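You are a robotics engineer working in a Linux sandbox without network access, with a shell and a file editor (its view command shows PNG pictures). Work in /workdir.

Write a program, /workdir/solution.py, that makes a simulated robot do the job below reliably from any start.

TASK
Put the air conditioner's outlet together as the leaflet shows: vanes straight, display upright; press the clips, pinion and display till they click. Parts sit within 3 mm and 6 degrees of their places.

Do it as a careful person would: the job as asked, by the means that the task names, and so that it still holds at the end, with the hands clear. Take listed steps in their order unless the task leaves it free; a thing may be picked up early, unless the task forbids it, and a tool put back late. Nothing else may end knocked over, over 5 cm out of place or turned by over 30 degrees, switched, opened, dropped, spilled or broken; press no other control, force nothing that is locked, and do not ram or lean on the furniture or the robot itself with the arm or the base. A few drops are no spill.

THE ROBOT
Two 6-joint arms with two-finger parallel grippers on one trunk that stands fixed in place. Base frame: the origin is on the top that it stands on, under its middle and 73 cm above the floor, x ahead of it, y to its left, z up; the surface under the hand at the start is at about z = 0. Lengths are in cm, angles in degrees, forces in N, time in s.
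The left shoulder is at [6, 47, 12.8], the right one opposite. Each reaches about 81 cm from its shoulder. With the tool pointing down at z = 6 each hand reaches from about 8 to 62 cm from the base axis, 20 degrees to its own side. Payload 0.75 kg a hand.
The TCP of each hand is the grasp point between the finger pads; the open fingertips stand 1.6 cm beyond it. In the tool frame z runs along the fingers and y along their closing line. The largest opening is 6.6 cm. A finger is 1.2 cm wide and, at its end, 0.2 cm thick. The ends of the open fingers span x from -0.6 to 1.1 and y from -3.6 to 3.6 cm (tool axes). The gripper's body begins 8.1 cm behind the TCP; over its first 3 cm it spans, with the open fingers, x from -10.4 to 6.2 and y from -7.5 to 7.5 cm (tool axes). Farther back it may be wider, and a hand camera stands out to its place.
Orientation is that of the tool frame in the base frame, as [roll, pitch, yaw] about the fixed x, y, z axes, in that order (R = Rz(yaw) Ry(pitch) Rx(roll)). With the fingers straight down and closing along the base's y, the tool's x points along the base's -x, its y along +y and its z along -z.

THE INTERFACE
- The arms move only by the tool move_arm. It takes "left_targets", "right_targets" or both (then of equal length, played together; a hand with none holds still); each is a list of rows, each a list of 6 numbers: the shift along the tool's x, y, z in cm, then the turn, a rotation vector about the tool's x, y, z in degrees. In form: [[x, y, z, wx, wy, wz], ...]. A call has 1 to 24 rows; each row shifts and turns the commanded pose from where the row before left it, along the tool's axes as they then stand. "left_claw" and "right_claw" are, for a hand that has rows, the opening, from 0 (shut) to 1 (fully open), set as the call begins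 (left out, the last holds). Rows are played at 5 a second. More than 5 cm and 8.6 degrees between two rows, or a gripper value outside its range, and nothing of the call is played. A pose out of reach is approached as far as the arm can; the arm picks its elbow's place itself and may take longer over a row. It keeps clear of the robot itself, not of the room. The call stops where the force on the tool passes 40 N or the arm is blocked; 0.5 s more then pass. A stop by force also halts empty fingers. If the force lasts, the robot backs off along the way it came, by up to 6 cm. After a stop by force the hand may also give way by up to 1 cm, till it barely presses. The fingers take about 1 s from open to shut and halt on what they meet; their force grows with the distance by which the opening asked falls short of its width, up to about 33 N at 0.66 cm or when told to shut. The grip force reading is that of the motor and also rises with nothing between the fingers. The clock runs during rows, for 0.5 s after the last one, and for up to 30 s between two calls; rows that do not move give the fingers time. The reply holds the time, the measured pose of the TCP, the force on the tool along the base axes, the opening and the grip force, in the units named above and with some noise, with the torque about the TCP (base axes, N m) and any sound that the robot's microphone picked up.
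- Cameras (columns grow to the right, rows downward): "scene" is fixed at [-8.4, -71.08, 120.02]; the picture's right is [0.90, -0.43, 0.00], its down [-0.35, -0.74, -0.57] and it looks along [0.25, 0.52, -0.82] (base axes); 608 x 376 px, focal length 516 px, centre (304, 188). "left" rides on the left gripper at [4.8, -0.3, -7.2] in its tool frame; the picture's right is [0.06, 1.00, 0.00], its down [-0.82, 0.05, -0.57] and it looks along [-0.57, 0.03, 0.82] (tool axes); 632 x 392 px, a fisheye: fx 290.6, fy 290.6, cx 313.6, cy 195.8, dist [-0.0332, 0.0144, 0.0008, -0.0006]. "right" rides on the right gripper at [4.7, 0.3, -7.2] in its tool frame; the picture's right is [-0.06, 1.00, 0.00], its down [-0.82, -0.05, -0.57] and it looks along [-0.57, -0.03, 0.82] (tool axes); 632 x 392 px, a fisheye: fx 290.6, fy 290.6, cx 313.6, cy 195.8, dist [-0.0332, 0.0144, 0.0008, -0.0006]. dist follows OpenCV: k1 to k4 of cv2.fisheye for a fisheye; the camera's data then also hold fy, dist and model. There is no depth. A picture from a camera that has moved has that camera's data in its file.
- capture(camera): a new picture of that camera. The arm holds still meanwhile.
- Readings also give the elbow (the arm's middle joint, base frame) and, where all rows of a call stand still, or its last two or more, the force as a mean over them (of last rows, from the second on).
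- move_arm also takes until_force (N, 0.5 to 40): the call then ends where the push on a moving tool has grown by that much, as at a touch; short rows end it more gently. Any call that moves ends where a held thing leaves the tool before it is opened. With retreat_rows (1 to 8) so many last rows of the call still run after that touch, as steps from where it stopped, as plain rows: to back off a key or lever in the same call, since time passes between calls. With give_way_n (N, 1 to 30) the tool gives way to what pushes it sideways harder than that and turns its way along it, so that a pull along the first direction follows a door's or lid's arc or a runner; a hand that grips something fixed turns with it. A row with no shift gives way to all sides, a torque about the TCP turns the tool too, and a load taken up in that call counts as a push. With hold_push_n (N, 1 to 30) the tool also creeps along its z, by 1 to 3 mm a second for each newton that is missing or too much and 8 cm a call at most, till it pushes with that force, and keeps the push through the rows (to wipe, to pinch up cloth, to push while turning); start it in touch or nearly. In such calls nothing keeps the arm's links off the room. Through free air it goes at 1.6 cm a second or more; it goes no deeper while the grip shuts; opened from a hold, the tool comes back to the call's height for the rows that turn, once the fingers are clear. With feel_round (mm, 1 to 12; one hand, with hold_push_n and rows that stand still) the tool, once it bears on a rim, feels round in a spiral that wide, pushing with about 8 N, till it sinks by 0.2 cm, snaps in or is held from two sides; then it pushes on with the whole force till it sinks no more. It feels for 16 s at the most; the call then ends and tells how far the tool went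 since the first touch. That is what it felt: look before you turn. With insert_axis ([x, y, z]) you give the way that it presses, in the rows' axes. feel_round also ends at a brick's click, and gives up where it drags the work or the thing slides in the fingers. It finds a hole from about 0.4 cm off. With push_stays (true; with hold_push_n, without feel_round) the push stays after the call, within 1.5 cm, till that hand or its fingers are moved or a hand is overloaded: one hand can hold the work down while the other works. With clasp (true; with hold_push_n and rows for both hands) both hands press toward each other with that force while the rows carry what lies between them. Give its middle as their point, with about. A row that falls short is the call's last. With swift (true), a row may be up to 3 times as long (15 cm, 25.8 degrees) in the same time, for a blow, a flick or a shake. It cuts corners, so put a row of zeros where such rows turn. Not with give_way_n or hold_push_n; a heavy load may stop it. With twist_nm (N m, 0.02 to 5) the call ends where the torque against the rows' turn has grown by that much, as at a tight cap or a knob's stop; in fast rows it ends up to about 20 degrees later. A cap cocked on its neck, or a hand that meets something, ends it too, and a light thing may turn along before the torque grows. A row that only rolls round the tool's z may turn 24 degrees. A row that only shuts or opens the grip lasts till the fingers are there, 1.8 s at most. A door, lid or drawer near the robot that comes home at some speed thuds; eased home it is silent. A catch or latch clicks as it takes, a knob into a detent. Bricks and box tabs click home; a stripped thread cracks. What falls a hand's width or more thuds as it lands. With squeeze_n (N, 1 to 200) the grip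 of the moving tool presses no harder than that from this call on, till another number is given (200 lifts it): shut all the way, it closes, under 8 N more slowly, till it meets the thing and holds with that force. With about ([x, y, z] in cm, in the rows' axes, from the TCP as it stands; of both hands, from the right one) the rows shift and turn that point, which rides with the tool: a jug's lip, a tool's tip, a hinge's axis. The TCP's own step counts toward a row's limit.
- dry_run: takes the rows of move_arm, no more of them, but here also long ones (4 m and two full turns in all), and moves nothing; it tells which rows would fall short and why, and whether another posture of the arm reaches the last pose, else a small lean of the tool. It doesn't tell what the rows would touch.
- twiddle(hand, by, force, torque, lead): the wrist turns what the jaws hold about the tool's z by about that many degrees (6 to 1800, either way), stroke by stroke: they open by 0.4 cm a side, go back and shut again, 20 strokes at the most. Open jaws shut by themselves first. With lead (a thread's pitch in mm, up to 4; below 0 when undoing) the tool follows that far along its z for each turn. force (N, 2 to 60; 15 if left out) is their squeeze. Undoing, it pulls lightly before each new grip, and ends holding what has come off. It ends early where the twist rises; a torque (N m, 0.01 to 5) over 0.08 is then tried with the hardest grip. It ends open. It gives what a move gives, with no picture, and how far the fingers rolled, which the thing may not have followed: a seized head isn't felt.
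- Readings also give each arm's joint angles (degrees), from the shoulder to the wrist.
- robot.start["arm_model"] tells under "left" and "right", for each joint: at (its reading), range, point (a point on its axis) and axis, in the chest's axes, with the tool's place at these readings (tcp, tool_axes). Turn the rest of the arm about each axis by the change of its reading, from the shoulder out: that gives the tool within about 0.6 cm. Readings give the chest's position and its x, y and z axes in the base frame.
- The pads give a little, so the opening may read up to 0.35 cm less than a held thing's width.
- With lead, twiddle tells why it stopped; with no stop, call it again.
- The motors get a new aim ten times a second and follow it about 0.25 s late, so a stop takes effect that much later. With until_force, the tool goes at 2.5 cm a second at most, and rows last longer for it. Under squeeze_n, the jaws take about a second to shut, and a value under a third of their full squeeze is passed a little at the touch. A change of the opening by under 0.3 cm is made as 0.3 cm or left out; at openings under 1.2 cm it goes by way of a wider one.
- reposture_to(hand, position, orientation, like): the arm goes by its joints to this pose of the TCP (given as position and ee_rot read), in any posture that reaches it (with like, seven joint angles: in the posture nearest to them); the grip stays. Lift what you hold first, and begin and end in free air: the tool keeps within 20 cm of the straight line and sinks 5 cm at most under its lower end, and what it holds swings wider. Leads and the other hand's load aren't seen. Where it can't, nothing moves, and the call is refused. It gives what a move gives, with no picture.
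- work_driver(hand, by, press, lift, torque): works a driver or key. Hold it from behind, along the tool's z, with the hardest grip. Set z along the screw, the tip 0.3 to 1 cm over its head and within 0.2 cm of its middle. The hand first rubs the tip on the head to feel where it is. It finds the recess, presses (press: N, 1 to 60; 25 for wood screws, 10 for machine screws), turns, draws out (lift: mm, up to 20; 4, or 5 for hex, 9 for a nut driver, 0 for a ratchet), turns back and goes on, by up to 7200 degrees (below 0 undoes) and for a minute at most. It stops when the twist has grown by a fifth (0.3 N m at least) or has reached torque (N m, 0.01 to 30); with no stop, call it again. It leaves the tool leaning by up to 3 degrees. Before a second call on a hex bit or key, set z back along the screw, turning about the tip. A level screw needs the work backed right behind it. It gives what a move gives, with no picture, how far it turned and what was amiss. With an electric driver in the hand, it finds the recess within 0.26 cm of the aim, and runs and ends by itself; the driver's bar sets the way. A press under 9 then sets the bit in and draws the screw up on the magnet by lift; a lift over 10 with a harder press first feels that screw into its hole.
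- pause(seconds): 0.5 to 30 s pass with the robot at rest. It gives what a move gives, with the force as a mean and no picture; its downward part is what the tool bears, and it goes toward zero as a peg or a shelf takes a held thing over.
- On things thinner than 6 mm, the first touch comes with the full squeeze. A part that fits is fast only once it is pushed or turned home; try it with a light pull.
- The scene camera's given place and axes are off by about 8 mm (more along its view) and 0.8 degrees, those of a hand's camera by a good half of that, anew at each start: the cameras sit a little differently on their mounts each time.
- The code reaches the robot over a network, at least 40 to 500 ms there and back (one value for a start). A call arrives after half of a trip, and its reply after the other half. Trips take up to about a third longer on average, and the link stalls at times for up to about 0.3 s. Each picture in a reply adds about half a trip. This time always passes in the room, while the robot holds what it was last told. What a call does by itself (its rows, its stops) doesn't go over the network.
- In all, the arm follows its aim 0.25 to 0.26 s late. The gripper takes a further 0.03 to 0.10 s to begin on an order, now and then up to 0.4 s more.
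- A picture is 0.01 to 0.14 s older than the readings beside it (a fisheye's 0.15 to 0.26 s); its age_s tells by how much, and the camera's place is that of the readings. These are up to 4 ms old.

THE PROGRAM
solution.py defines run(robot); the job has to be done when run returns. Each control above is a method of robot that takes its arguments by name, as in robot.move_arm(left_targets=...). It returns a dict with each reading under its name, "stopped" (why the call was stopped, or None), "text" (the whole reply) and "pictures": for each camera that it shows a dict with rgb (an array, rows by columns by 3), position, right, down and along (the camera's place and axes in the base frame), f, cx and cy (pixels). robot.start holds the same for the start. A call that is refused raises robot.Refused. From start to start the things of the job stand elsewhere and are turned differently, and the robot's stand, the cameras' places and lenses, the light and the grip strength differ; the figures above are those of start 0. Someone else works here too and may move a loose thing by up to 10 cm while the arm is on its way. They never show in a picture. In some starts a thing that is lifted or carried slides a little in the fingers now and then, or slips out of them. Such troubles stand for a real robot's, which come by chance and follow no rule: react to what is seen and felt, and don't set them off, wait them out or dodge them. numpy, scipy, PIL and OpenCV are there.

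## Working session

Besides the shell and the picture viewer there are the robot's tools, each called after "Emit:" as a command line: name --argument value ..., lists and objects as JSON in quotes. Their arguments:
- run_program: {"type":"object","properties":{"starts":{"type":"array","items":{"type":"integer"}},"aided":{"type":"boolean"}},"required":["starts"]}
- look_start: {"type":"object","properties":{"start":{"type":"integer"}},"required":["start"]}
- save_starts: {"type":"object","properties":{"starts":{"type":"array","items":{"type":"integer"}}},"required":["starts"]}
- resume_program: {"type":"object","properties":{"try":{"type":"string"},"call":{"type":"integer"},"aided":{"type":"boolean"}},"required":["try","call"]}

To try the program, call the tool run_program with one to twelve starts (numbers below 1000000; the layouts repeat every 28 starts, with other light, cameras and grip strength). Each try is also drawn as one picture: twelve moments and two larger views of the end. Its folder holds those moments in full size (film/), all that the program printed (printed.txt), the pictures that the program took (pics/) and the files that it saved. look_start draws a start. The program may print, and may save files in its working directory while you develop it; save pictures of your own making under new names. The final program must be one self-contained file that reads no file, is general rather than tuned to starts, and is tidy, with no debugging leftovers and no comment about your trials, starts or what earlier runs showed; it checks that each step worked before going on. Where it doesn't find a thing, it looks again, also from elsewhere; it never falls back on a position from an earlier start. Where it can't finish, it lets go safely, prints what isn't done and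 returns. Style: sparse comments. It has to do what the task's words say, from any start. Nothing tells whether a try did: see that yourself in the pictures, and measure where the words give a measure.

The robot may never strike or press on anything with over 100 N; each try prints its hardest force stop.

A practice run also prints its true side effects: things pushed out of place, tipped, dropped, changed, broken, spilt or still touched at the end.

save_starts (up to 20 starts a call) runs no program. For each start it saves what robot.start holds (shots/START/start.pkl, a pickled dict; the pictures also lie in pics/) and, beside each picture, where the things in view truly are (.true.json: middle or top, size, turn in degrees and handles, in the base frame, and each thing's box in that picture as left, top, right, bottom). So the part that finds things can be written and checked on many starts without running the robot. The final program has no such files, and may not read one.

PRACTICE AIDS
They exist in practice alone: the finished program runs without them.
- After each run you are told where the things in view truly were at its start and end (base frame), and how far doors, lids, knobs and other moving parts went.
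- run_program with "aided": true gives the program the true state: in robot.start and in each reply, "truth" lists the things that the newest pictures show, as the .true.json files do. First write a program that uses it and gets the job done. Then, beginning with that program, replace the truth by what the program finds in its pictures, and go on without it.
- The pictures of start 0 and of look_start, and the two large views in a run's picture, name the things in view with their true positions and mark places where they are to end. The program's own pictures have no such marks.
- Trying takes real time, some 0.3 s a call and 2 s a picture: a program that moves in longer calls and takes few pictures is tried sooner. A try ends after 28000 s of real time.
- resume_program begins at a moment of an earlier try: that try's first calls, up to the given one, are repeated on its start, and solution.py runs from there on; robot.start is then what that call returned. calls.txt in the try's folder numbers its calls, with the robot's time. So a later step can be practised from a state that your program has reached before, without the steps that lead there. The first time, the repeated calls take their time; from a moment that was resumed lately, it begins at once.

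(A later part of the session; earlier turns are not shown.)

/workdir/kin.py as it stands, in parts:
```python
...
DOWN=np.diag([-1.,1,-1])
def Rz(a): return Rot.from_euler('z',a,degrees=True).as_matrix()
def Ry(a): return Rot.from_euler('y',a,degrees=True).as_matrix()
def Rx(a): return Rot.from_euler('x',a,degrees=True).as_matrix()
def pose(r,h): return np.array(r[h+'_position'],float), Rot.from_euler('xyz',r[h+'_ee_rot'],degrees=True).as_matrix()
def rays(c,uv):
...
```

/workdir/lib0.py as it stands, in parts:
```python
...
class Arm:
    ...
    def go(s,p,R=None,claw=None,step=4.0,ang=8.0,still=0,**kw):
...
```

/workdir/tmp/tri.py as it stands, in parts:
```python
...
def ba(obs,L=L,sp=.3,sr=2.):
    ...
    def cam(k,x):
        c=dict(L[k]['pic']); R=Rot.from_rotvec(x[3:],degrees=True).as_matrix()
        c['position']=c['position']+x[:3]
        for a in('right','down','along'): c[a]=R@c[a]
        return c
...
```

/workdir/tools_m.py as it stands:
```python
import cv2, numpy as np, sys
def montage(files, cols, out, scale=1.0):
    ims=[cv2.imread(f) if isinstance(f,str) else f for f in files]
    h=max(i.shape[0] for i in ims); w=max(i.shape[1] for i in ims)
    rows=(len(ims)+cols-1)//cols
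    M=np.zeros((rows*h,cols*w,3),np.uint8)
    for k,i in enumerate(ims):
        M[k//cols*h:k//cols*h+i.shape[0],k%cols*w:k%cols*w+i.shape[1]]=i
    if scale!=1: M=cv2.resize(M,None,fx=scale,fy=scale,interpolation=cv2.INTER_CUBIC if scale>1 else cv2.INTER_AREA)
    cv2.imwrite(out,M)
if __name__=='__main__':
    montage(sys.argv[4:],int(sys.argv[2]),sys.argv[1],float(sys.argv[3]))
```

```bash
mkdir -p /workdir/src; cd /workdir/src; cat > a_geometry.py <<'E'
import numpy as np
import cv2
from scipy.spatial.transform import Rotation

X, Y, Z = np.eye(3)
norm = np.linalg.norm


# ---------------------------------------------------------------- poses (4 x 4, cm, degrees)

def move(x, y=None, z=None):
    T = np.eye(4)
    T[:3, 3] = x if y is None else (x, y, z)
    return T


def turn(axis, degrees, about=(0, 0, 0)):
    T = np.eye(4)
    T[:3, :3] = Rotation.from_rotvec(np.asarray(axis, float) * degrees, degrees=True).as_matrix()
    T[:3, 3] = about - T[:3, :3] @ about
    return T


def inv(T):
    out = np.eye(4)
    out[:3, :3] = T[:3, :3].T
    out[:3, 3] = -T[:3, :3].T @ T[:3, 3]
    return out


def apply(T, points):
    return np.asarray(points, float) @ T[:3, :3].T + T[:3, 3]


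def rotvec(R):
    return Rotation.from_matrix(R[:3, :3]).as_rotvec(degrees=True)


def nudge(v, about):
    """The motion that shifts the point `about` by v[:3] and turns round it by v[3:]."""
    return move(v[:3]) @ turn(v[3:], 1, np.asarray(about, float))


def gap(A, B, about=None):
    """The six numbers v for which nudge(v, about) @ A is B."""
    about = A[:3, 3] if about is None else about
    D = B @ inv(A)
    return np.r_[apply(D, about) - about, rotvec(D)]


def unit(v):
    v = np.asarray(v, float)
    return v / (norm(v, axis=-1, keepdims=True) + 1e-12)


def wrap(degrees, period=360):
    return (degrees + period / 2) % period - period / 2


def heading(v):
    return np.degrees(np.arctan2(v[1], v[0]))


def angle(a, b):
    return np.degrees(np.arccos(np.clip(unit(a) @ unit(b), -1, 1)))


# ---------------------------------------------------------------- shapes made of convex solids

class Solid:
    """The convex hull of two matching rings of corners."""

    def __init__(self, ring0, ring1, colour, round_=False):
        a, b = np.asarray(ring0, float), np.asarray(ring1, float)
        n = len(a)
        self.corners = np.vstack([a, b])
        self.centre = (self.corners.min(0) + self.corners.max(0)) / 2
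        self.radius = norm(self.corners - self.centre, axis=1).max()
        self.colour = np.asarray(colour, float)
        a2, b2 = np.roll(a, -1, 0), np.roll(b, -1, 0)
        normals = unit(np.vstack([np.cross(b2 - a, b - a2), np.cross(a, a2).sum(0), np.cross(b, b2).sum(0)]))
        anchors = np.vstack([(a + a2 + b + b2) / 4, a.mean(0), b.mean(0)])
        normals *= np.sign(((anchors - self.corners.mean(0)) * normals).sum(1))[:, None]
        self.normals, self.offsets = normals, (normals * anchors).sum(1)
        self.edges = []
        for i in range(n):
            self.edges += [(a[i], a2[i], i, n, False), (b[i], b2[i], i, n + 1, False)]
            bend = angle(normals[i], normals[(i - 1) % n])
            self.edges.append((a[i], b[i], i, (i - 1) % n, round_ and bend < 50))

    def distance(self, points):
        return (points @ self.normals.T - self.offsets).max(1)


def prism(outline, lo, hi, colour, axis=2, round_=False):
    outline = np.asarray(outline, float)
    return Solid(np.insert(outline, axis, lo, 1), np.insert(outline, axis, hi, 1), colour, round_)


def box(x0, x1, y0, y1, z0, z1, colour):
    return prism([(x0, y0), (x1, y0), (x1, y1), (x0, y1)], z0, z1, colour)


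def rod(u, v, r0, lo, hi, colour, r1=None, axis=2, sides=16):
    t = np.arange(sides) * 2 * np.pi / sides
    ring = np.c_[np.cos(t), np.sin(t)] * (1 + 1.6 / sides ** 2)
    r1 = r0 if r1 is None else r1
    return Solid(np.insert((u, v) + r0 * ring, axis, lo, 1), np.insert((u, v) + r1 * ring, axis, hi, 1), colour, True)


class Shape:
    def __init__(self, solids, spacing=0.12, counts=None):
        self.solids = solids
        self.corners = np.vstack([s.corners for s in solids])
        self.lo, self.hi = self.corners.min(0), self.corners.max(0)
        self.centre, self.radius = (self.lo + self.hi) / 2, norm(self.hi - self.lo) / 2
        self.centres = np.array([s.centre for s in solids])
        self.radii = np.array([s.radius for s in solids])
        edges = [(a, b, s.normals[i], s.normals[j], soft) for s in solids for a, b, i, j, soft in s.edges]
        a, b, n1, n2, soft = (np.array(column) for column in zip(*edges))
        length = norm(b - a, axis=1)
        if counts is None:
            counts = np.maximum(1, np.round(np.minimum(length, 2 + (length - 2) / 3) / spacing)).astype(int)
        self.counts = counts
        e = np.repeat(np.arange(len(a)), counts)
        t = np.concatenate([(np.arange(c) + .5) / c for c in counts])
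        self.points = a[e] + t[:, None] * (b - a)[e]
        self.tangents, self.n1, self.n2, self.soft = unit(b - a)[e], n1[e], n2[e], soft[e]
        self.outer = self.distance(self.points) > -.01

    def distance(self, points):
        return np.min([s.distance(points) for s in self.solids], axis=0)


class Body:
    def __init__(self, shape, pose):
        self.shape, self.pose = shape, pose

    @property
    def middle(self):
        return apply(self.pose, self.shape.centre)

    def distance(self, points, reach=3.0):
        """Signed distance of points from the body, capped at `reach`."""
        local = apply(inv(self.pose), points)
        out = np.full(len(local), reach)
        near = np.flatnonzero(((local > self.shape.lo - reach) & (local < self.shape.hi + reach)).all(1))
        if len(near):
            out[near] = np.minimum(reach, self.shape.distance(local[near]))
        return out


def cast(origin, rays, bodies):
    """For each ray: how far it gets, the index of the body hit (-1: the table) and the colour seen."""
    depth = np.where(rays[:, 2] < -1e-3, -origin[2] / np.minimum(rays[:, 2], -1e-3), 1e3)
    which = np.full(len(rays), -1)
    colour = np.tile(TABLE, (len(rays), 1))
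    for k, body in enumerate(bodies):
        shape, back = body.shape, inv(body.pose)
        o, d = apply(back, origin), rays @ back[:3, :3].T
        c = shape.centre - o
        near = np.flatnonzero(c @ c - np.maximum(d @ c, 0) ** 2 < shape.radius ** 2)
        if not len(near):
            continue
        c = shape.centres - o
        close = (c * c).sum(1) - np.maximum(d[near] @ c.T, 0) ** 2 < shape.radii ** 2
        for j in np.flatnonzero(close.any(0)):
            solid, i = shape.solids[j], near[close[:, j]]
            slope = d[i] @ solid.normals.T + 1e-12
            t = (solid.offsets - solid.normals @ o) / slope
            entry = np.where(slope < 0, t, -1e9)
            first = entry.max(1)
            hit = (first < np.where(slope > 0, t, 1e9).min(1)) & (first > 0) & (first < depth[i])
            i = i[hit]
            up = solid.normals[entry[hit].argmax(1)] @ body.pose[2, :3]
            depth[i], which[i] = first[hit], k
            colour[i] = solid.colour * (.55 + .45 * np.maximum(up, -.4))[:, None]
    return depth, which, colour


TABLE = np.array([112., 78, 60])
E
cat > c_vision.py <<'E'


# ---------------------------------------------------------------- pictures and edge fitting

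class View:
    """A picture with the pose of its camera."""

    def __init__(self, picture, pose=None):
        self.rgb = np.asarray(picture['rgb'])
        self.image = cv2.GaussianBlur(self.rgb.astype(np.float32), (0, 0), .6)
        self.focal = np.array([picture['f'], picture.get('fy', picture['f'])])
        self.centre = np.array([picture['cx'], picture['cy']])
        self.dist = np.array(picture['dist']) if picture.get('model') == 'fisheye' else None
        self.pose = camera_pose(picture) if pose is None else pose
        self.size = np.array(self.rgb.shape[1::-1])
        self.covers = []
        self._slopes = None

    @property
    def eye(self):
        return self.pose[:3, 3]

    def bend(self, t):
        k = self.dist
        return 1 + t * t * (k[0] + t * t * (k[1] + t * t * (k[2] + t * t * k[3])))

    def project(self, points):
        q = (np.asarray(points, float) - self.eye) @ self.pose[:3, :3]
        if self.dist is None:
            scale = 1 / np.maximum(q[..., 2], 1e-3)
        else:
            r = np.hypot(q[..., 0], q[..., 1]) + 1e-12
            t = np.arctan2(r, q[..., 2])
            scale = t * self.bend(t) / r
        return self.centre + self.focal * q[..., :2] * scale[..., None]

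    def rays(self, pixels):
        p = (np.asarray(pixels, float) - self.centre) / self.focal
        r = np.hypot(p[..., 0], p[..., 1]) + 1e-12
        t = np.arctan(r) if self.dist is None else r
        for _ in range(0 if self.dist is None else 5):
            t = r / self.bend(t)
        return np.concatenate([p * (np.sin(t) / r)[..., None], np.cos(t)[..., None]], -1) @ self.pose[:3, :3].T

    def on_plane(self, pixels, z=0.0):
        d = self.rays(pixels)
        return self.eye + d * ((z - self.eye[2]) / np.minimum(d[..., 2], -1e-3))[..., None]

    def inside(self, pixels, margin=3):
        ok = ((pixels > margin) & (pixels < self.size - 1 - margin)).all(-1)
        if self.dist is not None:
            ok &= norm(pixels - self.centre, axis=-1) < self.size[0] / 2 - 8 - margin
        return ok

    def sample(self, pixels, image=None):
        p = pixels.astype(np.float32)
        flat = p.reshape(-1, 2)
        pad = np.zeros((-len(flat) % 1000, 2), np.float32)
        image = self.image if image is None else image
        out = cv2.remap(image, np.vstack([flat, pad]).reshape(-1, 1000, 2), None, cv2.INTER_LINEAR,
                        borderMode=cv2.BORDER_REPLICATE)
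        return out.reshape(-1, *image.shape[2:])[:len(flat)].reshape(p.shape[:-1] + image.shape[2:])

    def slopes(self, pixels):
        """Colour gradients, relative to the brightness round about."""
        if self._slopes is None:
            soft = cv2.GaussianBlur(self.image, (0, 0), 1.0)
            level = cv2.GaussianBlur(self.image.mean(2), (0, 0), 2.0)[..., None] + 25
            self._slopes = [cv2.Sobel(soft, cv2.CV_32F, dx, 1 - dx) / level / 2 for dx in (1, 0)]
        return [self.sample(pixels, s) for s in self._slopes]


def camera_pose(picture):
    T = move(picture['position'])
    T[:3, :3] = Rotation.from_matrix(np.array([picture['right'], picture['down'], picture['along']]).T).as_matrix()
    return T


class Outline:
    """The edges of some bodies that a view should show, with the contrast expected across each."""

    def __init__(self, view, bodies, others=(), limit=2500):
        parts = []
        for k, body in enumerate(bodies):
            s = body.shape
            look = apply(inv(body.pose), view.eye) - s.points
            f1, f2 = (look * s.n1).sum(1) > 0, (look * s.n2).sum(1) > 0
            i = np.flatnonzero(np.where(s.soft, f1 != f2, f1 | f2) & s.outer)
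            parts.append((apply(body.pose, s.points[i]), s.tangents[i] @ body.pose[:3, :3].T, np.full(len(i), k), i))
        points, tangents, owner, index = (np.concatenate(column) for column in zip(*parts))
        pixels = view.project(points)
        along = view.project(points + .01 * tangents) - pixels
        reach = norm(points - view.eye, axis=1)
        keep = np.flatnonzero(view.inside(pixels) & (norm(along, axis=1) * reach > .003 * view.focal[0]))
        keep = keep[::1 + len(keep) // limit]
        points, pixels, reach = points[keep], pixels[keep], reach[keep]
        normals = unit(along[keep])[:, ::-1] * (1, -1)
        scene = [*bodies, *others]
        n = len(keep)
        rays = view.rays(np.vstack([pixels, pixels + 1.2 * normals, pixels - 1.2 * normals]))
        depth, which, colour = cast(view.eye, rays, scene)
        depth, colour = depth.reshape(3, n), colour.reshape(3, n, 3)
        contrast = colour[1] - colour[2]
        step = np.clip(depth[2] - depth[1], -.8, .8)
        plain = norm(contrast, axis=1) < 8
        contrast[plain] = (colour[1] * np.where(abs(step) > .45, .1 * step, 0)[:, None])[plain]
        level = (colour[1] + colour[2]).mean(1) / 2 + 25
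        good = (depth[0] > reach - .06) & (norm(contrast, axis=1) > 3) & (depth[1:].min(0) > reach - 1.2)
        covers = [c for c in view.covers if not any(c is b for b in bodies)]
        if covers:
            wide = view.rays(np.vstack([pixels + 4 * normals, pixels - 4 * normals]))
            far, hit, _ = cast(view.eye, wide, covers)
            good &= ~((hit >= 0) & (far < np.tile(reach, 2) + .3)).reshape(2, n).any(0)
        self.view = view
        self.points, self.normals, self.pixels = points[good], normals[good], pixels[good]
        self.contrast, self.strength = unit(contrast[good]), (norm(contrast, axis=1) / level)[good]
        self.owner, self.index = owner[keep][good], index[keep][good]
        self.weight = np.clip(self.strength / .5, .3, 1)

    def __len__(self):
        return len(self.points)

    def agreement(self, motions, most=300):
        """How well the picture's gradients follow the outline under each of many motions."""
        i = slice(None, None, 1 + len(self) // most)
        motions = np.asarray(motions)
        moved = np.einsum('kij,nj->kni', motions[:, :3, :3], self.points[i]) + motions[:, None, :3, 3]
        gx, gy = self.view.slopes(self.view.project(moved))
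        gx, gy = (gx * self.contrast[i]).sum(2), (gy * self.contrast[i]).sum(2)
        nx, ny = self.normals[i].T
        across = np.maximum(gx * nx + gy * ny - .7 * abs(gx * ny - gy * nx), 0)
        return across / (across + .05 + .3 * np.minimum(self.strength[i], 1)) @ self.weight[i] / self.weight[i].sum()

    def candidates(self, span):
        """Up to three likely places of each edge along its normal: offsets (px) and qualities."""
        s = np.arange(-span - 1.5, span + 1.51, .5)
        profile = self.view.sample(self.pixels[:, None] + s[:, None] * self.normals[:, None])
        line = (profile * self.contrast[:, None]).sum(2)
        rise = line[:, 4:] - line[:, :-4]
        level = (profile[:, 4:] + profile[:, :-4]).mean(2) / 2 + 25
        a, b, c = rise[:, :-2], rise[:, 1:-1], rise[:, 2:]
        relative = np.maximum(b - 2.5, 0) / level[:, 1:-1]
        quality = relative / (relative + .03 + .2 * np.minimum(self.strength, 1)[:, None]) * ((b >= a) & (b > c))
        offset = s[3:-3] + np.clip(.25 * (a - c) / np.minimum(a - 2 * b + c, -1e-6), -.25, .25)
        best = np.argsort(-quality, axis=1)[:, :3]
        return np.take_along_axis(offset, best, 1), np.take_along_axis(quality, best, 1)

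    def match(self, found, shift, sigma):
        """Residuals to the most likely candidates, and their weights."""
        offset, quality = found
        miss = offset - shift[:, None]
        likely = quality / (1 + (miss / sigma) ** 2) ** 2
        rows, best = np.arange(len(miss)), likely.argmax(1)
        return miss[rows, best], likely[rows, best] * self.weight

    def sensitivity(self, about):
        """Pixels along each normal per cm and per degree of a motion round `about`."""
        g = np.stack([((self.view.project(self.points + .001 * e) - self.pixels) * self.normals).sum(1) / .001
                      for e in (X, Y, Z)], 1)
        return np.hstack([g, np.radians(np.cross(self.points - about, g))])

    def support(self):
        """The share of the outline that the picture bears out."""
        if len(self) < 8:
            return 0.0
        offset, quality = self.candidates(2)
        return float((np.minimum(quality / .55, 1) * (abs(offset) < 1.2)).max(1) @ self.weight / self.weight.sum())


def spread(pose, shift, tilt):
    """Covariance of a motion, from deviations (cm, degrees) along the axes of `pose`."""
    A = np.zeros((6, 6))
    A[:3, :3] = pose[:3, :3] * shift
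    A[3:, 3:] = pose[:3, :3] * tilt
    return A @ A.T


def fit(view, bodies, about, cov, others=(), tries=0, spans=(7, 4, 2.5)):
    """The common motion of `bodies`, round `about` with prior `cov`, that lays their edges on the picture's.

    Returns the motion, the share of the outline borne out, and the covariance that is left.
    """
    def outline(v):
        D = nudge(v, about)
        return Outline(view, [Body(b.shape, D @ b.pose) for b in bodies], others)

    def refine(v):
        info = prior
        for span in spans:
            lines = outline(v)
            if len(lines) < 12:
                return 0.0, v, prior
            found, J, step = lines.candidates(span), lines.sensitivity(about + v[:3]), np.zeros(6)
            trust = min(.5, 150 / len(lines))
            for sigma in np.linspace(span * .6, span * .3, 4):
                miss, w = lines.match(found, J @ step, sigma)
                info = (J.T * w * trust) @ J + prior
                step += np.linalg.solve(info, J.T @ (w * trust * miss) - prior @ (v + step))
            v = gap(np.eye(4), nudge(step, about + v[:3]) @ nudge(v, about), about)
        return outline(v).support(), v, info

    prior = np.linalg.inv(cov)
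    starts = [np.zeros(6)]
    lines = outline(starts[0]) if tries else ()
    if len(lines) >= 12:
        rng = np.random.default_rng(len(lines))
        root, pool = np.linalg.cholesky(cov), np.zeros((1, 6))
        for scale in (1.0, .35, .15):
            pool = np.vstack([pool, np.repeat(pool, 480 // len(pool), 0) + scale * rng.normal(size=(480, 6)) @ root.T])
            motions = np.tile(np.eye(4), (len(pool), 1, 1))
            motions[:, :3, :3] = Rotation.from_rotvec(pool[:, 3:], degrees=True).as_matrix()
            motions[:, :3, 3] = pool[:, :3] + about - motions[:, :3, :3] @ about
            score = lines.agreement(motions) - .002 * ((pool @ prior) * pool).sum(1)
            pool = pool[np.argsort(-score)[:12]]
        starts += list(pool[:3 * tries:3])
    support, v, info = max(map(refine, starts), key=lambda r: r[0] - .002 * r[1] @ prior @ r[1])
    return nudge(v, about), support, np.linalg.inv(info)
E
cat > ../dev.py <<'E'
import glob,pickle,sys,json,os,time
for _f in sorted(glob.glob('/workdir/src/[a-y]_*.py')): exec(compile(open(_f).read(),_f,'exec'))
from tools_m import montage
np.set_printoptions(suppress=True,precision=2,linewidth=170)
def draw(view,bodies,others=(),box_=None,s=2,g=.7,label='',col=True):
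    im=(255*(view.rgb[:,:,::-1]/255.)**g).astype(np.uint8)
    x0,y0,x1,y1=box_ or (0,0,im.shape[1],im.shape[0])
    im=cv2.copyMakeBorder(im,200,200,200,200,0)[y0+200:y1+200,x0+200:x1+200]
    im=cv2.resize(im,None,fx=s,fy=s,interpolation=cv2.INTER_CUBIC)
    if bodies:
        o=Outline(view,bodies,others,limit=9999)
        if len(o):
            off,q=o.candidates(2); ok=((q>.25)&(abs(off)<1.2)).any(1)
            for p,k in zip(o.pixels,ok):
                u=((p-(x0,y0)+.5)*s-.5).round().astype(int)
                if 0<=u[0]<im.shape[1]-1 and 0<=u[1]<im.shape[0]-1: im[u[1]:u[1]+1+(s>2.5),u[0]:u[0]+1+(s>2.5)]=(0,255,0) if k else (0,0,255)
    cv2.putText(im,str(label),(4,16),0,.55,(0,255,255),2)
    return im
def around(view,P,r):
    u=view.project(P).round().astype(int); u=np.clip(u,0,view.size); return (u[0]-r,u[1]-r,u[0]+r,u[1]+r)
def reading(r,h):
    T=move(r[h+'_position']); T[:3,:3]=Rotation.from_euler('xyz',r[h+'_ee_rot'],degrees=True).as_matrix(); return T
def bundle(make,par,free,items,rounds=(4,3,2.5,2.5),sig=.15,verbose=True,spacing=.12):
    """items: dicts view, poses (list), others, cov (prior on each item's common motion), about. Refines par & poses."""
    par=dict(par); p0=np.array([par[k] for k in free]); n=len(free)
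    for it in items: it.setdefault('v',np.zeros(6))
    for span in rounds:
        S=Shape(make(par),spacing); dP=[]
        for k in free:
            q=dict(par); q[k]+=1e-3; dP.append((Shape(make(q),spacing,S.counts).points-S.points)/1e-3)
        dP=np.array(dP); data=[]
        for it in items:
            bs=[Body(S,T) for T in it['poses']]; o=Outline(it['view'],bs,it.get('others',()))
            if len(o)<20: data.append(None); continue
            J=o.sensitivity(it['about']); Rs=np.array([T[:3,:3] for T in it['poses']])[o.owner]
            Jp=np.einsum('ni,nij,knj->nk',J[:,:3],Rs,dP[:,o.index]); data.append((o,o.candidates(span),J,Jp))
        x=np.zeros(n+6*len(items)); cur=np.array([par[k] for k in free])
        for sg in np.linspace(span*.6,span*.3,5):
            H=np.zeros((len(x),len(x))); b=np.zeros(len(x)); H[:n,:n]=np.eye(n)/sig**2; b[:n]=-(cur+x[:n]-p0)/sig**2
            for i,(it,d) in enumerate(zip(items,data)):
                sl=np.r_[n+6*i:n+6*i+6]; pr=np.linalg.inv(it['cov']); H[np.ix_(sl,sl)]+=pr; b[sl]-=pr@(it['v']+x[sl])
                if d is None: continue
                o,f,J,Jp=d; idx=np.r_[:n,sl]; A=np.hstack([Jp,J]); m,w=o.match(f,A@x[idx],sg); w=w*.4
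                H[np.ix_(idx,idx)]+=(A.T*w)@A; b[idx]+=A.T@(w*m)
            x+=np.linalg.solve(H,b)
        for k,d in zip(free,x): par[k]+=d
        for i,it in enumerate(items):
            v=x[n+6*i:n+6*i+6]; D=nudge(v,it['about']); it['poses']=[D@T for T in it['poses']]; it['v']=it['v']+v
    sd=np.sqrt(np.diag(np.linalg.inv(H)))[:n]
    S=Shape(make(par),spacing)
    if verbose:
        print(' '.join('%s=%.3f(%d)'%(k,par[k],1000*e) for k,e in zip(free,sd)))
        print('support',np.array([Outline(it['view'],[Body(S,T) for T in it['poses']],it.get('others',())).support() for it in items]))
    return par,S
E
cd ..; cat > tmp/fit_h.py <<'E'
exec(open('/workdir/dev.py').read())
L=pickle.load(open('/workdir/tmp/log6.pkl','rb'))
WH=(205,205,210); GR=(135,138,146)
def make(p):
    g=type('P',(),p); s=[]
    s+=[box(-g.D,g.D,-g.W,g.W,0,g.zb,WH), box(-g.D+g.tn,g.D-g.tf,-g.Wf,g.Wf,g.zb,g.zb+.01,GR)]
    s+=[box(g.D-g.tf,g.D,-g.W,g.W,g.zb,g.zf,WH), box(-g.D,-g.D+g.tn,-g.Wn,g.Wn,g.zb,g.zn,WH)]
    for k in (-1,1):
        for i in range(4):
            y=k*(g.y0+i*g.pitch); s+=[rod(g.px,y,g.pr,g.zb,g.pz1,WH,sides=12),rod(g.px,y,g.pr,g.pz1,g.pz2,WH,g.pr2,sides=12)]
        a,b=sorted((k*g.by0,k*g.by1))
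        s+=[box(g.bx-g.bw,g.bx+g.bw,a,b,g.zb,g.bz0,WH),box(g.bx-g.bw,g.bx-g.bs,a,b,g.bz0,g.bz1,WH),box(g.bx+g.bs,g.bx+g.bw,a,b,g.bz0,g.bz1,WH)]
        s+=[box(g.D,g.tx,k*g.ty-g.tw,k*g.ty+g.tw,0,g.tz,(170,170,176))]
    x0,x1,y0,y1=g.dx-g.dl,g.dx+g.dl,g.dy-g.dw,g.dy+g.dw; t=g.dt
    s+=[box(x0-t,x0,y0-t,y1+t,g.zb,g.dz,WH),box(x1,x1+t,y0-t,y1+t,g.zb,g.dz,WH),box(x0,x1,y0-t,y0,g.zb,g.dz,WH),box(x0,x1,y1,y1+t,g.zb,g.dz,WH)]
    x0,x1,y0,y1=g.mx-g.mw,g.mx+g.mw,g.my-g.mw,g.my+g.mw; t=g.mt
    s+=[box(g.nx-t,g.nx,y0-t,y1+t,g.zb,g.mz,WH),box(x1,x1+t,y0-t,y1+t,g.zb,g.mz,WH),box(g.nx,x1,y0-t,y0,g.zb,g.mz,WH),box(g.nx,x1,y1,y1+t,g.zb,g.mz,WH),
        box(g.nx,x0,y0,g.my-g.nw,g.zb,g.mz,WH),box(g.nx,x0,g.my+g.nw,y1,g.zb,g.mz,WH)]
    return s
par=dict(D=6.5,W=20.7,zb=.6,tn=.3,tf=.3,Wf=14.9,zf=2.8,Wn=14.9,zn=2.1,y0=2.4,pitch=3.55,px=1.4,pr=.25,pr2=.12,pz1=2.0,pz2=2.25,by0=15.1,by1=16.1,bx=-3.3,bw=1.0,bs=.45,bz0=2.0,bz1=2.8,
 tx=8.5,ty=18,tw=1.1,tz=.3,dx=1.9,dl=2.9,dy=18.5,dw=1.7,dt=.3,dz=1.4,mx=2.7,mw=1.5,my=-18.55,mt=.45,nx=-.35,nw=.83,mz=1.4)
def fingers(l):
    T=l['view'].pose@inv(inv(reading(l['r'],l['h']))@camera_pose(l['pic'])); out=[]
    for k in (-1,1):
        out.append(Body(Shape([Solid([(-.7,k*3.1,1.8),(.8,k*3.1,1.8),(.8,k*3.7,1.8),(-.7,k*3.7,1.8)],[(-2.2,k*3.1,-7),(2.2,k*3.1,-7),(2.2,k*9.5,-7),(-2.2,k*9.5,-7)],(30,30,30))],1),T))
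    return out
if __name__=='__main__':
    H=move(20.17,-16.12,0)@turn(Z,-2.4)@move(6.5,20.7,0)
    S=Shape(make(par)); items=[]
    for k in [0,1,2,3,4,5,6,24,25,26,27,28,29]:
        l=L[k]; v=l['view']=View(l['pic']); v.covers=fingers(l)
        cov=spread(np.eye(4),.5,2.5); t=time.time()
        D,sup,_=fit(v,[Body(S,H)],v.eye+[0,0,8],cov,tries=3); print(k,round(sup,2),gap(np.eye(4),D,v.eye),round(time.time()-t,2))
        items.append(dict(view=v,poses=[D@H],about=v.eye+[0,0,8],cov=cov*4,k=k))
    par,S=bundle(make,par,[k for k in par if k not in('D',)],items,rounds=(7,6,5,4,3,2.5,2.5),sig=.3)
    pickle.dump((par,[(it['k'],it['poses'][0]) for it in items]),open('/workdir/tmp/h.pkl','wb'))
    montage([draw(it['view'],[Body(S,it['poses'][0])],box_=(160,0,470,270),s=3,label=it['k']) for it in [items[i] for i in (1,5,8,9)]],2,'/workdir/tmp/m.png')
E
PYTHONPATH=/workdir python3 tmp/fit_h.py
```

```text
Traceback (most recent call last):
  File "/workdir/tmp/fit_h.py", line 1, in <module>
    exec(open('/workdir/dev.py').read())
    ~~~~^^^^^^^^^^^^^^^^^^^^^^^^^^^^^^^^
  File "<string>", line 2, in <module>
  File "/workdir/src/a_geometry.py", line 2, in <module>
    import cv2
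ModuleNotFoundError: No module named 'cv2'
```

View /workdir/tmp/m.png

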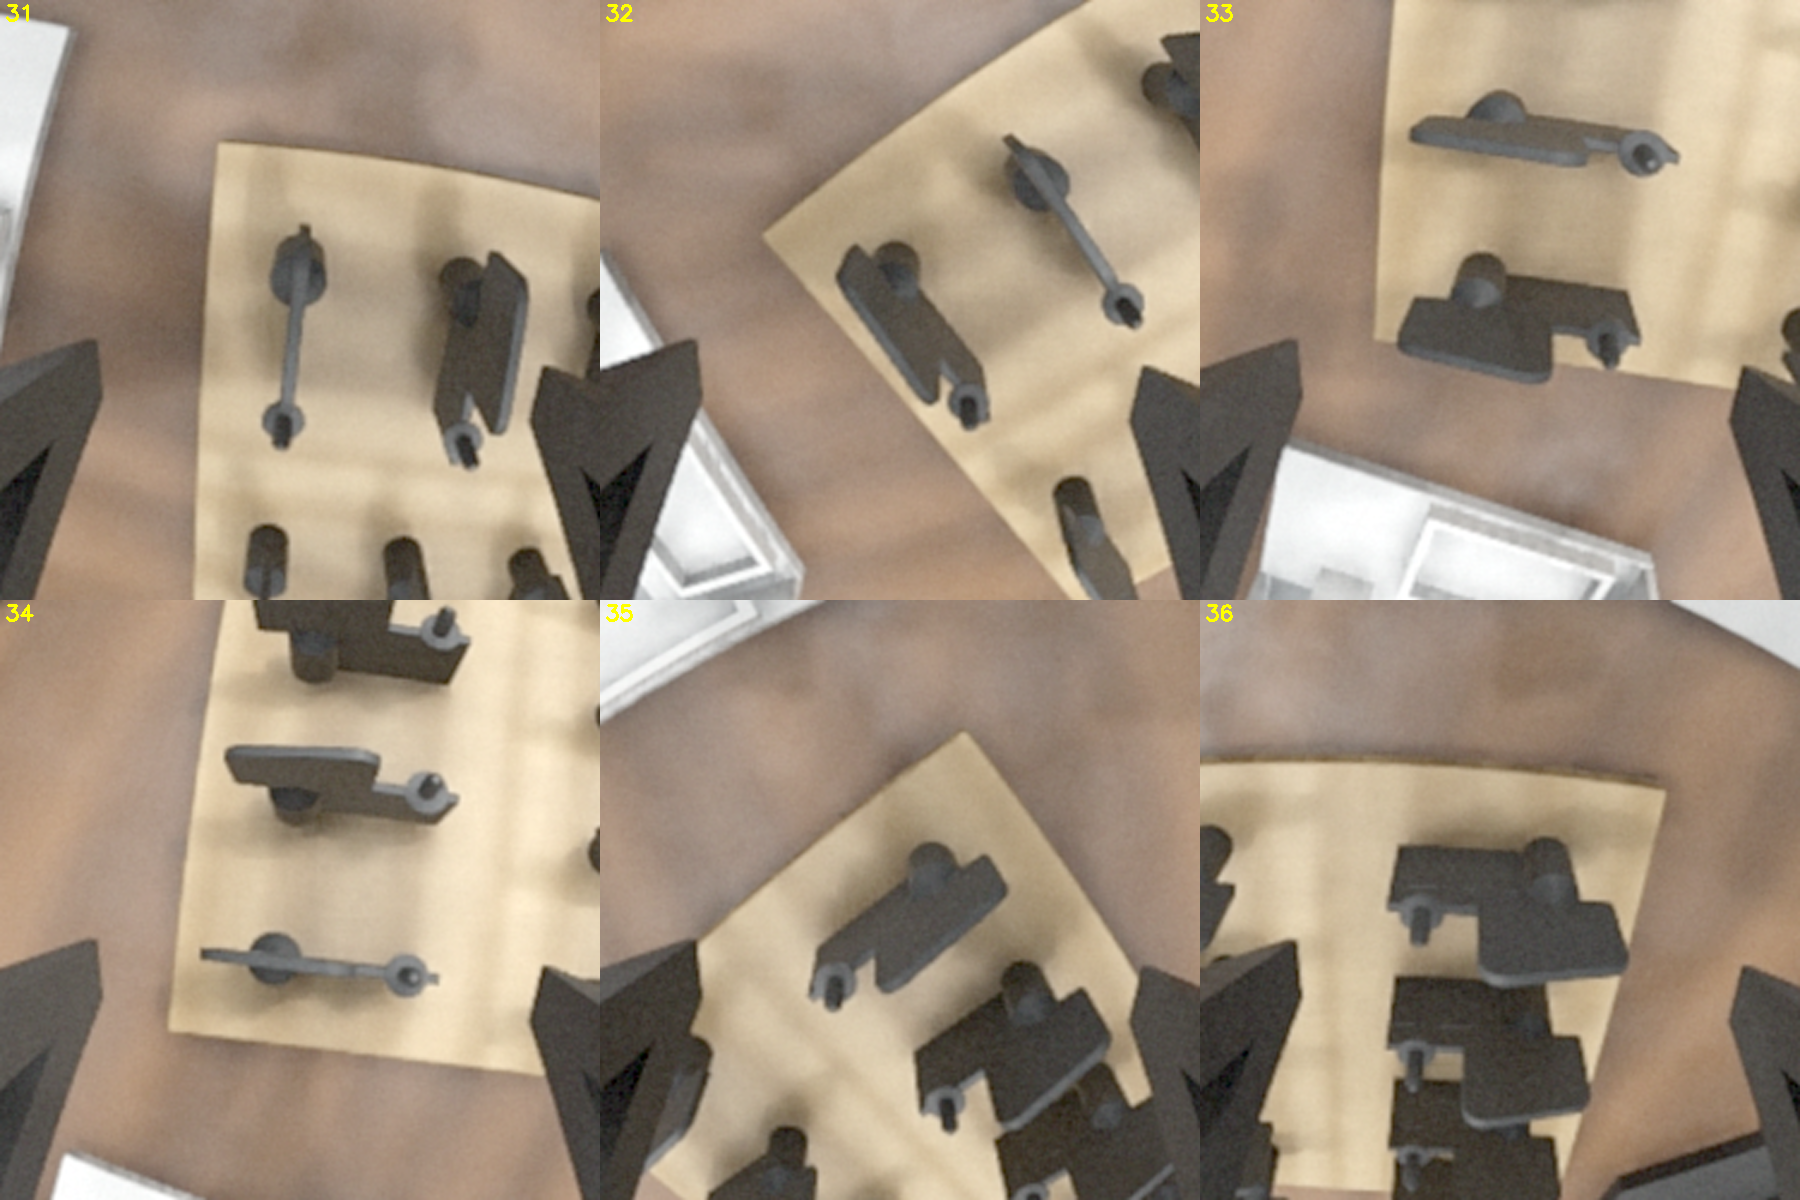

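```bash
cd /workdir; sed -i '1a sys.path.insert(0,"/workdir")' dev.py; python3 tmp/fit_h.py
```

```text
0 0.59 [ 0.48 -0.59  0.42  1.54  1.49 -0.54] 0.56
1 0.69 [-0.07 -0.35  0.    1.2  -0.53 -0.34] 0.52
2 0.59 [-0.09 -0.57  0.03  2.11  0.1   0.17] 0.57
3 0.51 [-0.26 -0.53  0.13  1.07  0.23 -0.07] 0.45
4 0.6 [-0.34 -0.55 -0.07  1.63  0.44  0.07] 0.49
5 0.55 [-0.06 -0.62  0.32  1.52  1.2  -1.14] 0.43
6 0.45 [ 0.26 -0.37  0.14  0.85 -0.09 -0.39] 0.51
24 0.39 [-0.25 -1.28 -0.23 -3.46  0.86  0.95] 0.49
25 0.49 [-0.24 -1.77 -0.77 -2.61 -0.37 -1.44] 0.51
26 0.32 [-0.13  0.58 -0.13  0.34  0.47 -0.4 ] 0.57
27 0.36 [ 0.05 -1.47 -0.29 -2.27  0.53  0.85] 0.45
28 0.54 [-0.23 -0.85 -0.54 -1.83 -1.3  -0.66] 0.38
29 0.4 [-0.57 -0.79 -0.99 -3.71  1.34  0.79] 0.4
W=20.459(33) zb=0.370(65) tn=0.380(10) tf=0.375(9) Wf=14.482(29) zf=2.502(67) Wn=14.546(38) zn=2.318(66) y0=2.275(14) pitch=3.544(9) px=1.419(13) pr=0.219(5) pr2=0.206(7) pz1=2.101(66) pz2=2.102(66) by0=14.709(31) by1=15.885(33) bx=-3.258(14) bw=0.998(10) bs=0.424(11) bz0=2.225(85) bz1=3.388(70) tx=8.409(56) ty=17.598(43) tw=0.830(29) tz=0.102(111) dx=1.792(16) dl=2.886(12) dy=18.300(33) dw=1.666(10) dt=0.318(11) dz=1.182(72) mx=2.622(15) mw=1.476(7) my=-18.283(32) mt=0.491(11) nx=-0.355(18) nw=0.819(11) mz=1.187(67)
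support [0.77 0.88 0.84 0.72 0.79 0.83 0.71 0.84 0.82 0.4  0.73 0.55 0.41]
```

View /workdir/tmp/m.png

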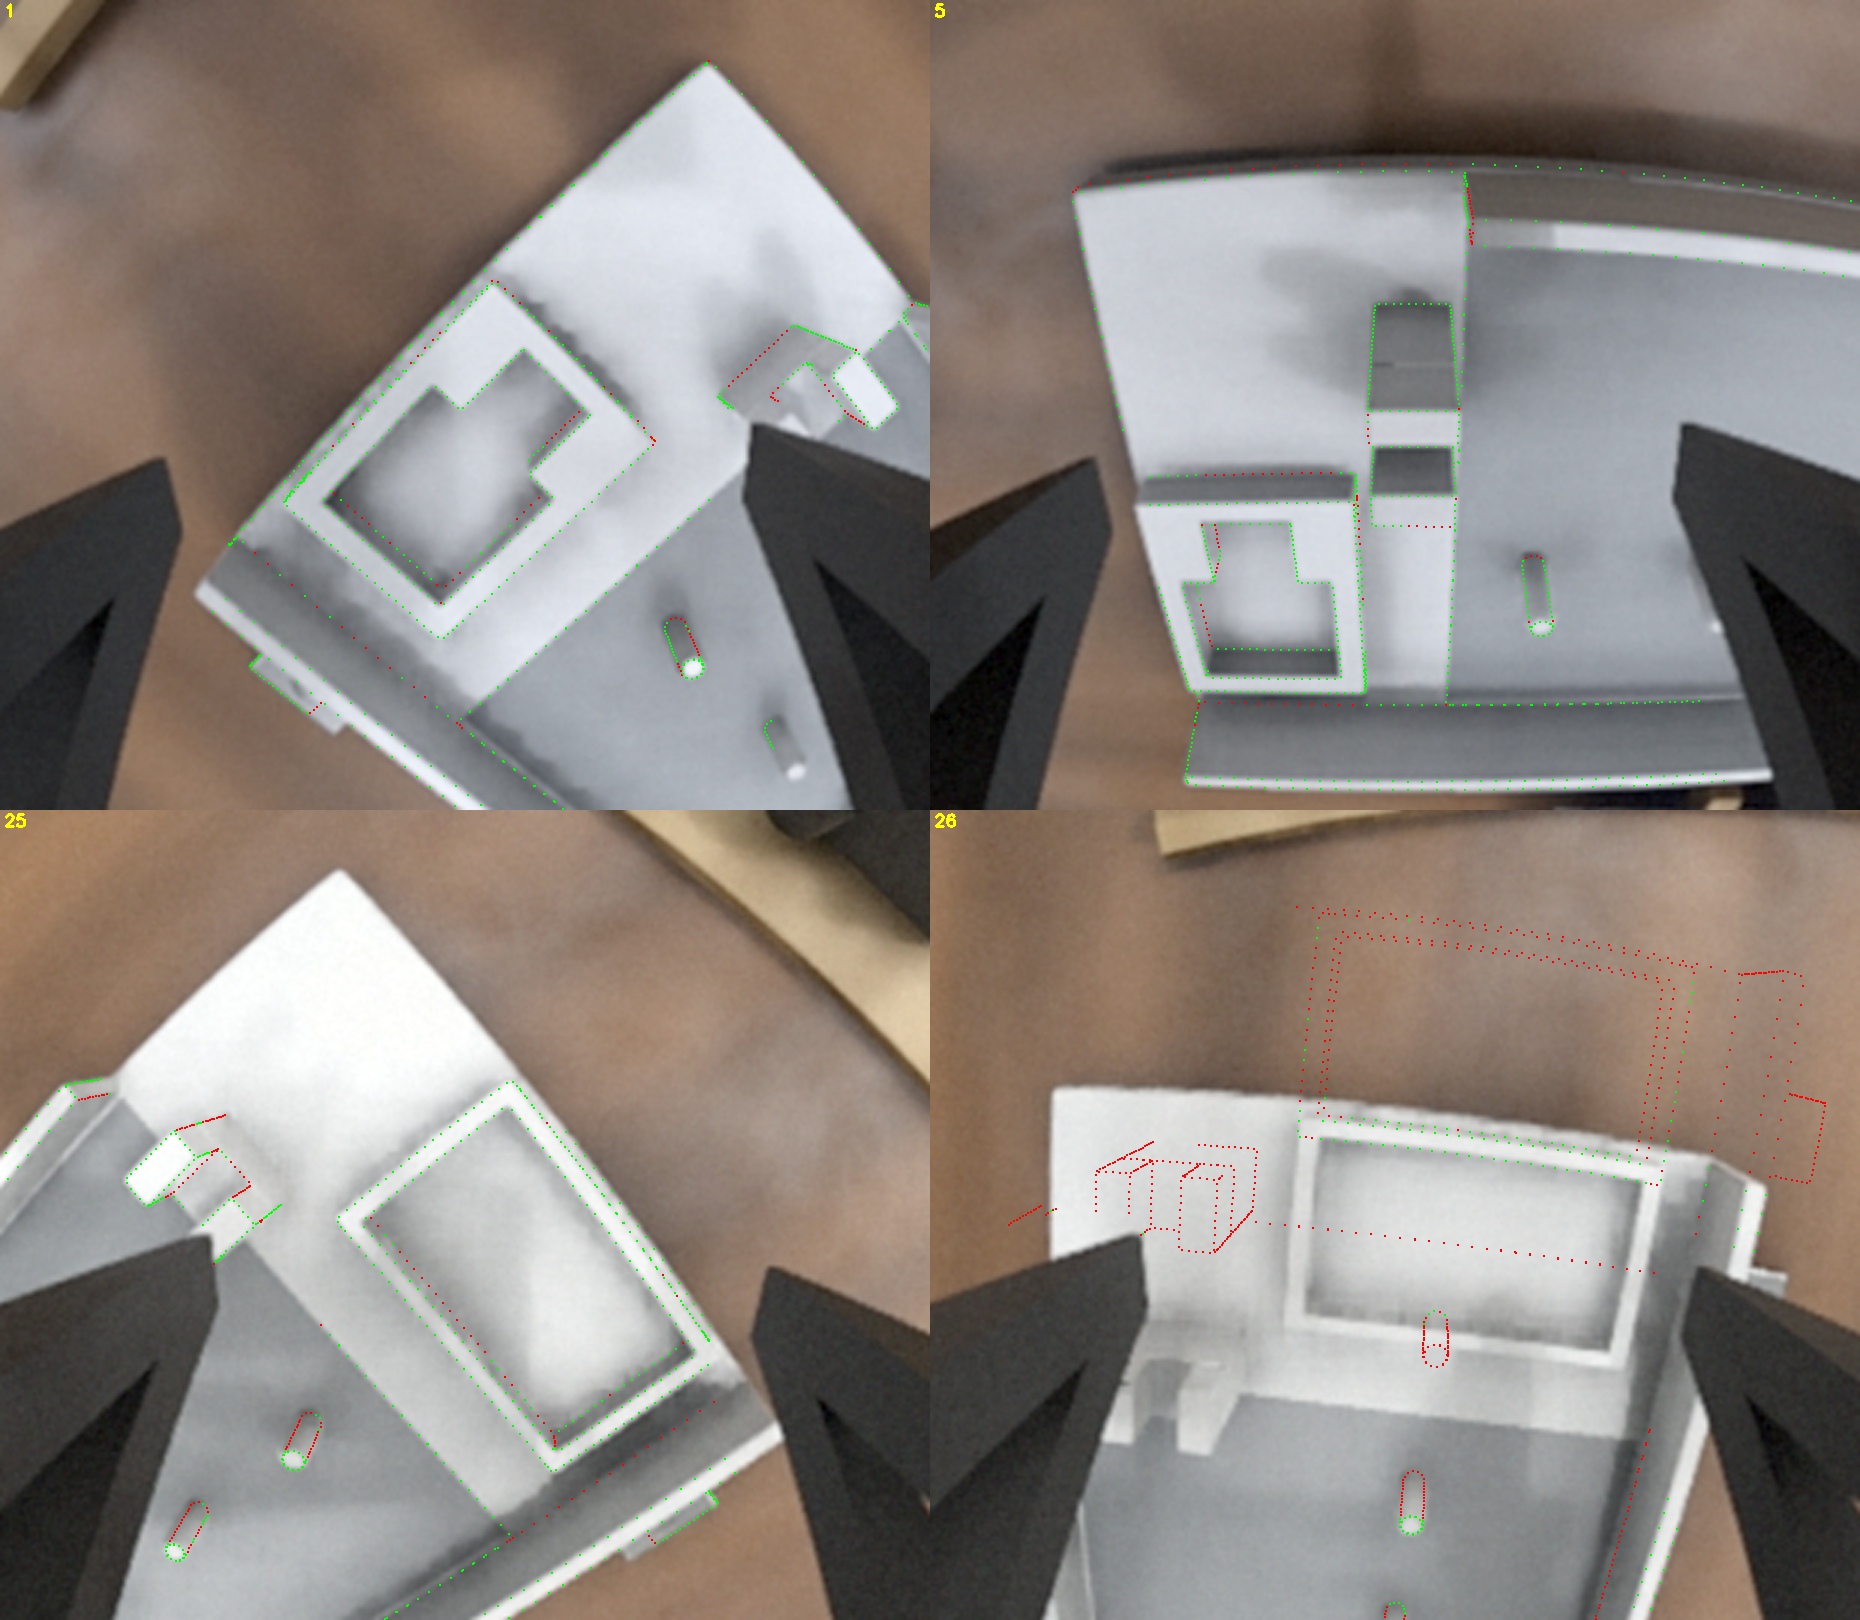

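```bash
cd /workdir; python3 - <<'E'
exec(open('/workdir/dev.py').read())
L=pickle.load(open('/workdir/tmp/log6.pkl','rb'))
for l in L[::3]:
    C=move(l['cmd'][0]); C[:3,:3]=l['cmd'][1]
    print(l['h'],gap(C,reading(l['r'],l['h'])),l['r'][l['h']+'_ft_force'],apply(inv(reading(l['r'],l['h'])),l['pic']['position']))
E
cat kin.py lib0.py > solution.py; cat >> solution.py <<'E'
import pickle
def run(robot):
    A=Arm(robot,'right'); B=Arm(robot,'left')
    log=[]; rng=np.random.default_rng(1)
    def rec(arm,r,tag,cams=None):
        d=dict(tag=tag,h=arm.h,r={a:b for a,b in r.items() if a not in('pictures','truth')},cmd=(arm.p,arm.R))
        if cams: d['pic']=robot.capture(camera=cams)['pictures'][cams]
        log.append(d)
    B.go([25,30,25],DOWN)
    for arm,s in ((A,-1),(B,1)):
        yaws=np.linspace(-20,130,22)*-s
        for yaw in yaws:
            while True:
                P=np.array([rng.uniform(24,30),3+s*rng.uniform(2,20),1]); 
                R=Rz(yaw)@Ry(rng.uniform(-25,25))@Rx(rng.uniform(-25,25))@DOWN
                p=P-rng.uniform(15,28)*(R@np.array([-0.42,0,0.91]))+R@[-4.8,0,7.2]
                w=p-20*R[:,2]
                if p[2]>9 and p[0]<34 and p[0]>17 and np.linalg.norm(w-[6,47*s,12.8])<58: break
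            r=arm.go(p,R,still=2); rec(arm,r,'cal',arm.h)
        arm.go([26,s*8,14],DOWN,still=2)
        for d in ([1,0,0],[0,1,0],[0,0,-1]):
            for k in [1]*6+[-1]*8:
                r=arm.go(arm.p+np.array(d)*k*.07); rec(arm,r,'small','%s'%arm.h if d[1] else None)
        arm.go([26,s*30,25],DOWN)
    pickle.dump(log,open('log.pkl','wb'))
E
```

```text
right [ 0.11  0.39  0.63  0.3  -0.7  -0.15] [0.8, 0.5, 5.0] [ 4.81  0.21 -7.26]
right [ 0.25  0.15  0.57  0.39 -0.4   0.13] [0.6, 1.5, 4.2] [ 4.8   0.25 -7.21]
right [ 0.44  0.    0.53  0.55 -0.6   0.05] [1.1, 0.6, 3.4] [ 4.84  0.28 -7.18]
right [ 0.05  0.23  0.38  0.74 -0.17 -0.1 ] [0.8, 0.0, 4.4] [ 4.76  0.34 -7.25]
right [ 0.2   0.25  0.55  0.98 -0.24 -0.2 ] [1.2, 0.2, 5.3] [ 4.79  0.31 -7.24]
right [ 0.11  0.29  0.32  0.91 -0.17  0.3 ] [1.7, -0.8, 5.0] [ 4.74  0.21 -7.23]
right [ 0.12  0.11  0.37  0.47 -0.44  0.3 ] [0.4, 1.1, 4.5] [ 4.81  0.24 -7.23]
right [ 0.15  0.    0.22  0.68 -0.34  0.3 ] [0.9, 0.0, 4.3] [ 4.83  0.29 -7.23]
left [ 0.09 -0.1   0.59 -0.59 -0.6   0.2 ] [2.1, -2.1, 5.5] [ 4.77 -0.33 -7.06]
left [ 0.25  0.26  0.52 -0.1  -0.6   0.32] [-0.2, -0.2, 4.4] [ 4.77 -0.31 -7.03]
left [ 0.2  -0.21  0.3  -0.7  -0.17 -0.  ] [2.4, -2.6, 5.3] [ 4.77 -0.35 -7.1 ]
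left [ 0.12 -0.29  0.39 -0.9  -0.53  0.2 ] [1.0, -0.8, 5.9] [ 4.68 -0.33 -7.05]
left [ 0.33 -0.29  0.64 -0.73 -0.38 -0.03] [0.7, -0.9, 4.3] [ 4.81 -0.24 -7.08]
```

Emit:
run_program --starts '[0,3]'

```text
start 0: the program ran to its end; ended at 183 s after 205 calls; force stops 0; side effects: none; picture: runs/007_start0/film.png
truly, at the start (base frame, cm): air vane middle [22.9, 42.9, 3.5], turned -76.0 degrees; air vane middle [23.9, 38.8, 3.5], turned -76.0 degrees; air vane middle [24.9, 34.7, 3.5], turned -76.0 degrees; air vane middle [26.0, 30.6, 3.5], turned -76.0 degrees; air vane middle [31.4, 45.0, 3.5], turned -76.0 degrees; air vane middle [32.4, 40.9, 3.5], turned -76.0 degrees; air vane middle [33.5, 36.9, 3.5], turned -76.0 degrees; air vane middle [34.5, 32.8, 3.5], turned -76.0 degrees; link bar middle [14.5, -24.4, 1.2], turned -15.0 degrees; link bar middle [38.8, -30.8, 1.2], turned -8.0 degrees; louvre flap middle [41.8, 5.3, 1.6], turned -98.0 degrees; swing motor middle [8.5, -12.9, 1.5], turned 8.0 degrees; bearing clip middle [38.3, -26.1, 0.6], turned -58.0 degrees; bearing clip middle [13.1, 4.2, 0.6], turned 68.0 degrees; drive pinion middle [55.0, -31.3, 0.9], turned -172.0 degrees; display module middle [32.3, -41.0, 1.1], turned 98.0 degrees
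truly, at the end (base frame, cm): air vane middle [22.9, 42.9, 3.5], turned -76.0 degrees; air vane middle [23.9, 38.8, 3.5], turned -76.0 degrees; air vane middle [24.9, 34.7, 3.5], turned -76.0 degrees; air vane middle [26.0, 30.6, 3.5], turned -76.0 degrees; air vane middle [31.4, 45.0, 3.5], turned -76.0 degrees; air vane middle [32.4, 40.9, 3.5], turned -76.0 degrees; air vane middle [33.5, 36.9, 3.5], turned -76.0 degrees; air vane middle [34.5, 32.8, 3.5], turned -76.0 degrees; link bar middle [14.5, -24.4, 1.2], turned -15.0 degrees; link bar middle [38.8, -30.8, 1.2], turned -8.0 degrees; louvre flap middle [41.8, 5.3, 1.6], turned -98.0 degrees; swing motor middle [8.5, -12.9, 1.5], turned 8.0 degrees; bearing clip middle [38.3, -26.1, 0.6], turned -58.0 degrees; bearing clip middle [13.1, 4.2, 0.6], turned 68.0 degrees; drive pinion middle [55.0, -31.3, 0.9], turned -172.0 degrees; display module middle [32.3, -41.0, 1.1], turned 98.0 degrees

start 3: the program ran to its end; ended at 172 s after 205 calls; force stops 0; side effects: none; picture: runs/007_start3/film.png
truly, at the start (base frame, cm): air vane middle [34.3, 41.9, 3.5], turned -122.0 degrees; air vane middle [32.1, 38.3, 3.5], turned -122.0 degrees; air vane middle [29.8, 34.7, 3.5], turned -122.0 degrees; air vane middle [27.6, 31.2, 3.5], turned -122.0 degrees; air vane middle [41.8, 37.2, 3.5], turned -122.0 degrees; air vane middle [39.5, 33.7, 3.5], turned -122.0 degrees; air vane middle [37.3, 30.1, 3.5], turned -122.0 degrees; air vane middle [35.1, 26.5, 3.5], turned -122.0 degrees; link bar middle [39.6, -49.7, 1.2], turned -33.0 degrees; link bar middle [52.0, -42.7, 1.2], turned -77.0 degrees; louvre flap middle [45.9, -0.5, 1.6], turned -89.0 degrees; swing motor middle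 [41.9, -34.4, 1.5], turned -65.0 degrees; bearing clip middle [39.6, -6.4, 0.6], turned 5.0 degrees; bearing clip middle [18.2, -17.0, 0.6], turned 60.0 degrees; drive pinion middle [19.5, -26.4, 0.9], turned -37.0 degrees; display module middle [56.6, -30.0, 1.1], turned -65.0 degrees
truly, at the end (base frame, cm): air vane middle [34.3, 41.9, 3.5], turned -122.0 degrees; air vane middle [32.1, 38.3, 3.5], turned -122.0 degrees; air vane middle [29.8, 34.7, 3.5], turned -122.0 degrees; air vane middle [27.6, 31.2, 3.5], turned -122.0 degrees; air vane middle [41.8, 37.2, 3.5], turned -122.0 degrees; air vane middle [39.5, 33.7, 3.5], turned -122.0 degrees; air vane middle [37.3, 30.1, 3.5], turned -122.0 degrees; air vane middle [35.1, 26.5, 3.5], turned -122.0 degrees; link bar middle [39.6, -49.7, 1.2], turned -33.0 degrees; link bar middle [52.0, -42.7, 1.2], turned -77.0 degrees; louvre flap middle [45.9, -0.5, 1.6], turned -89.0 degrees; swing motor middle [41.9, -34.4, 1.5], turned -65.0 degrees; bearing clip middle [39.6, -6.4, 0.6], turned 5.0 degrees; bearing clip middle [18.2, -17.0, 0.6], turned 60.0 degrees; drive pinion middle [19.5, -26.4, 0.9], turned -37.0 degrees; display module middle [56.6, -30.0, 1.1], turned -65.0 degrees
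```

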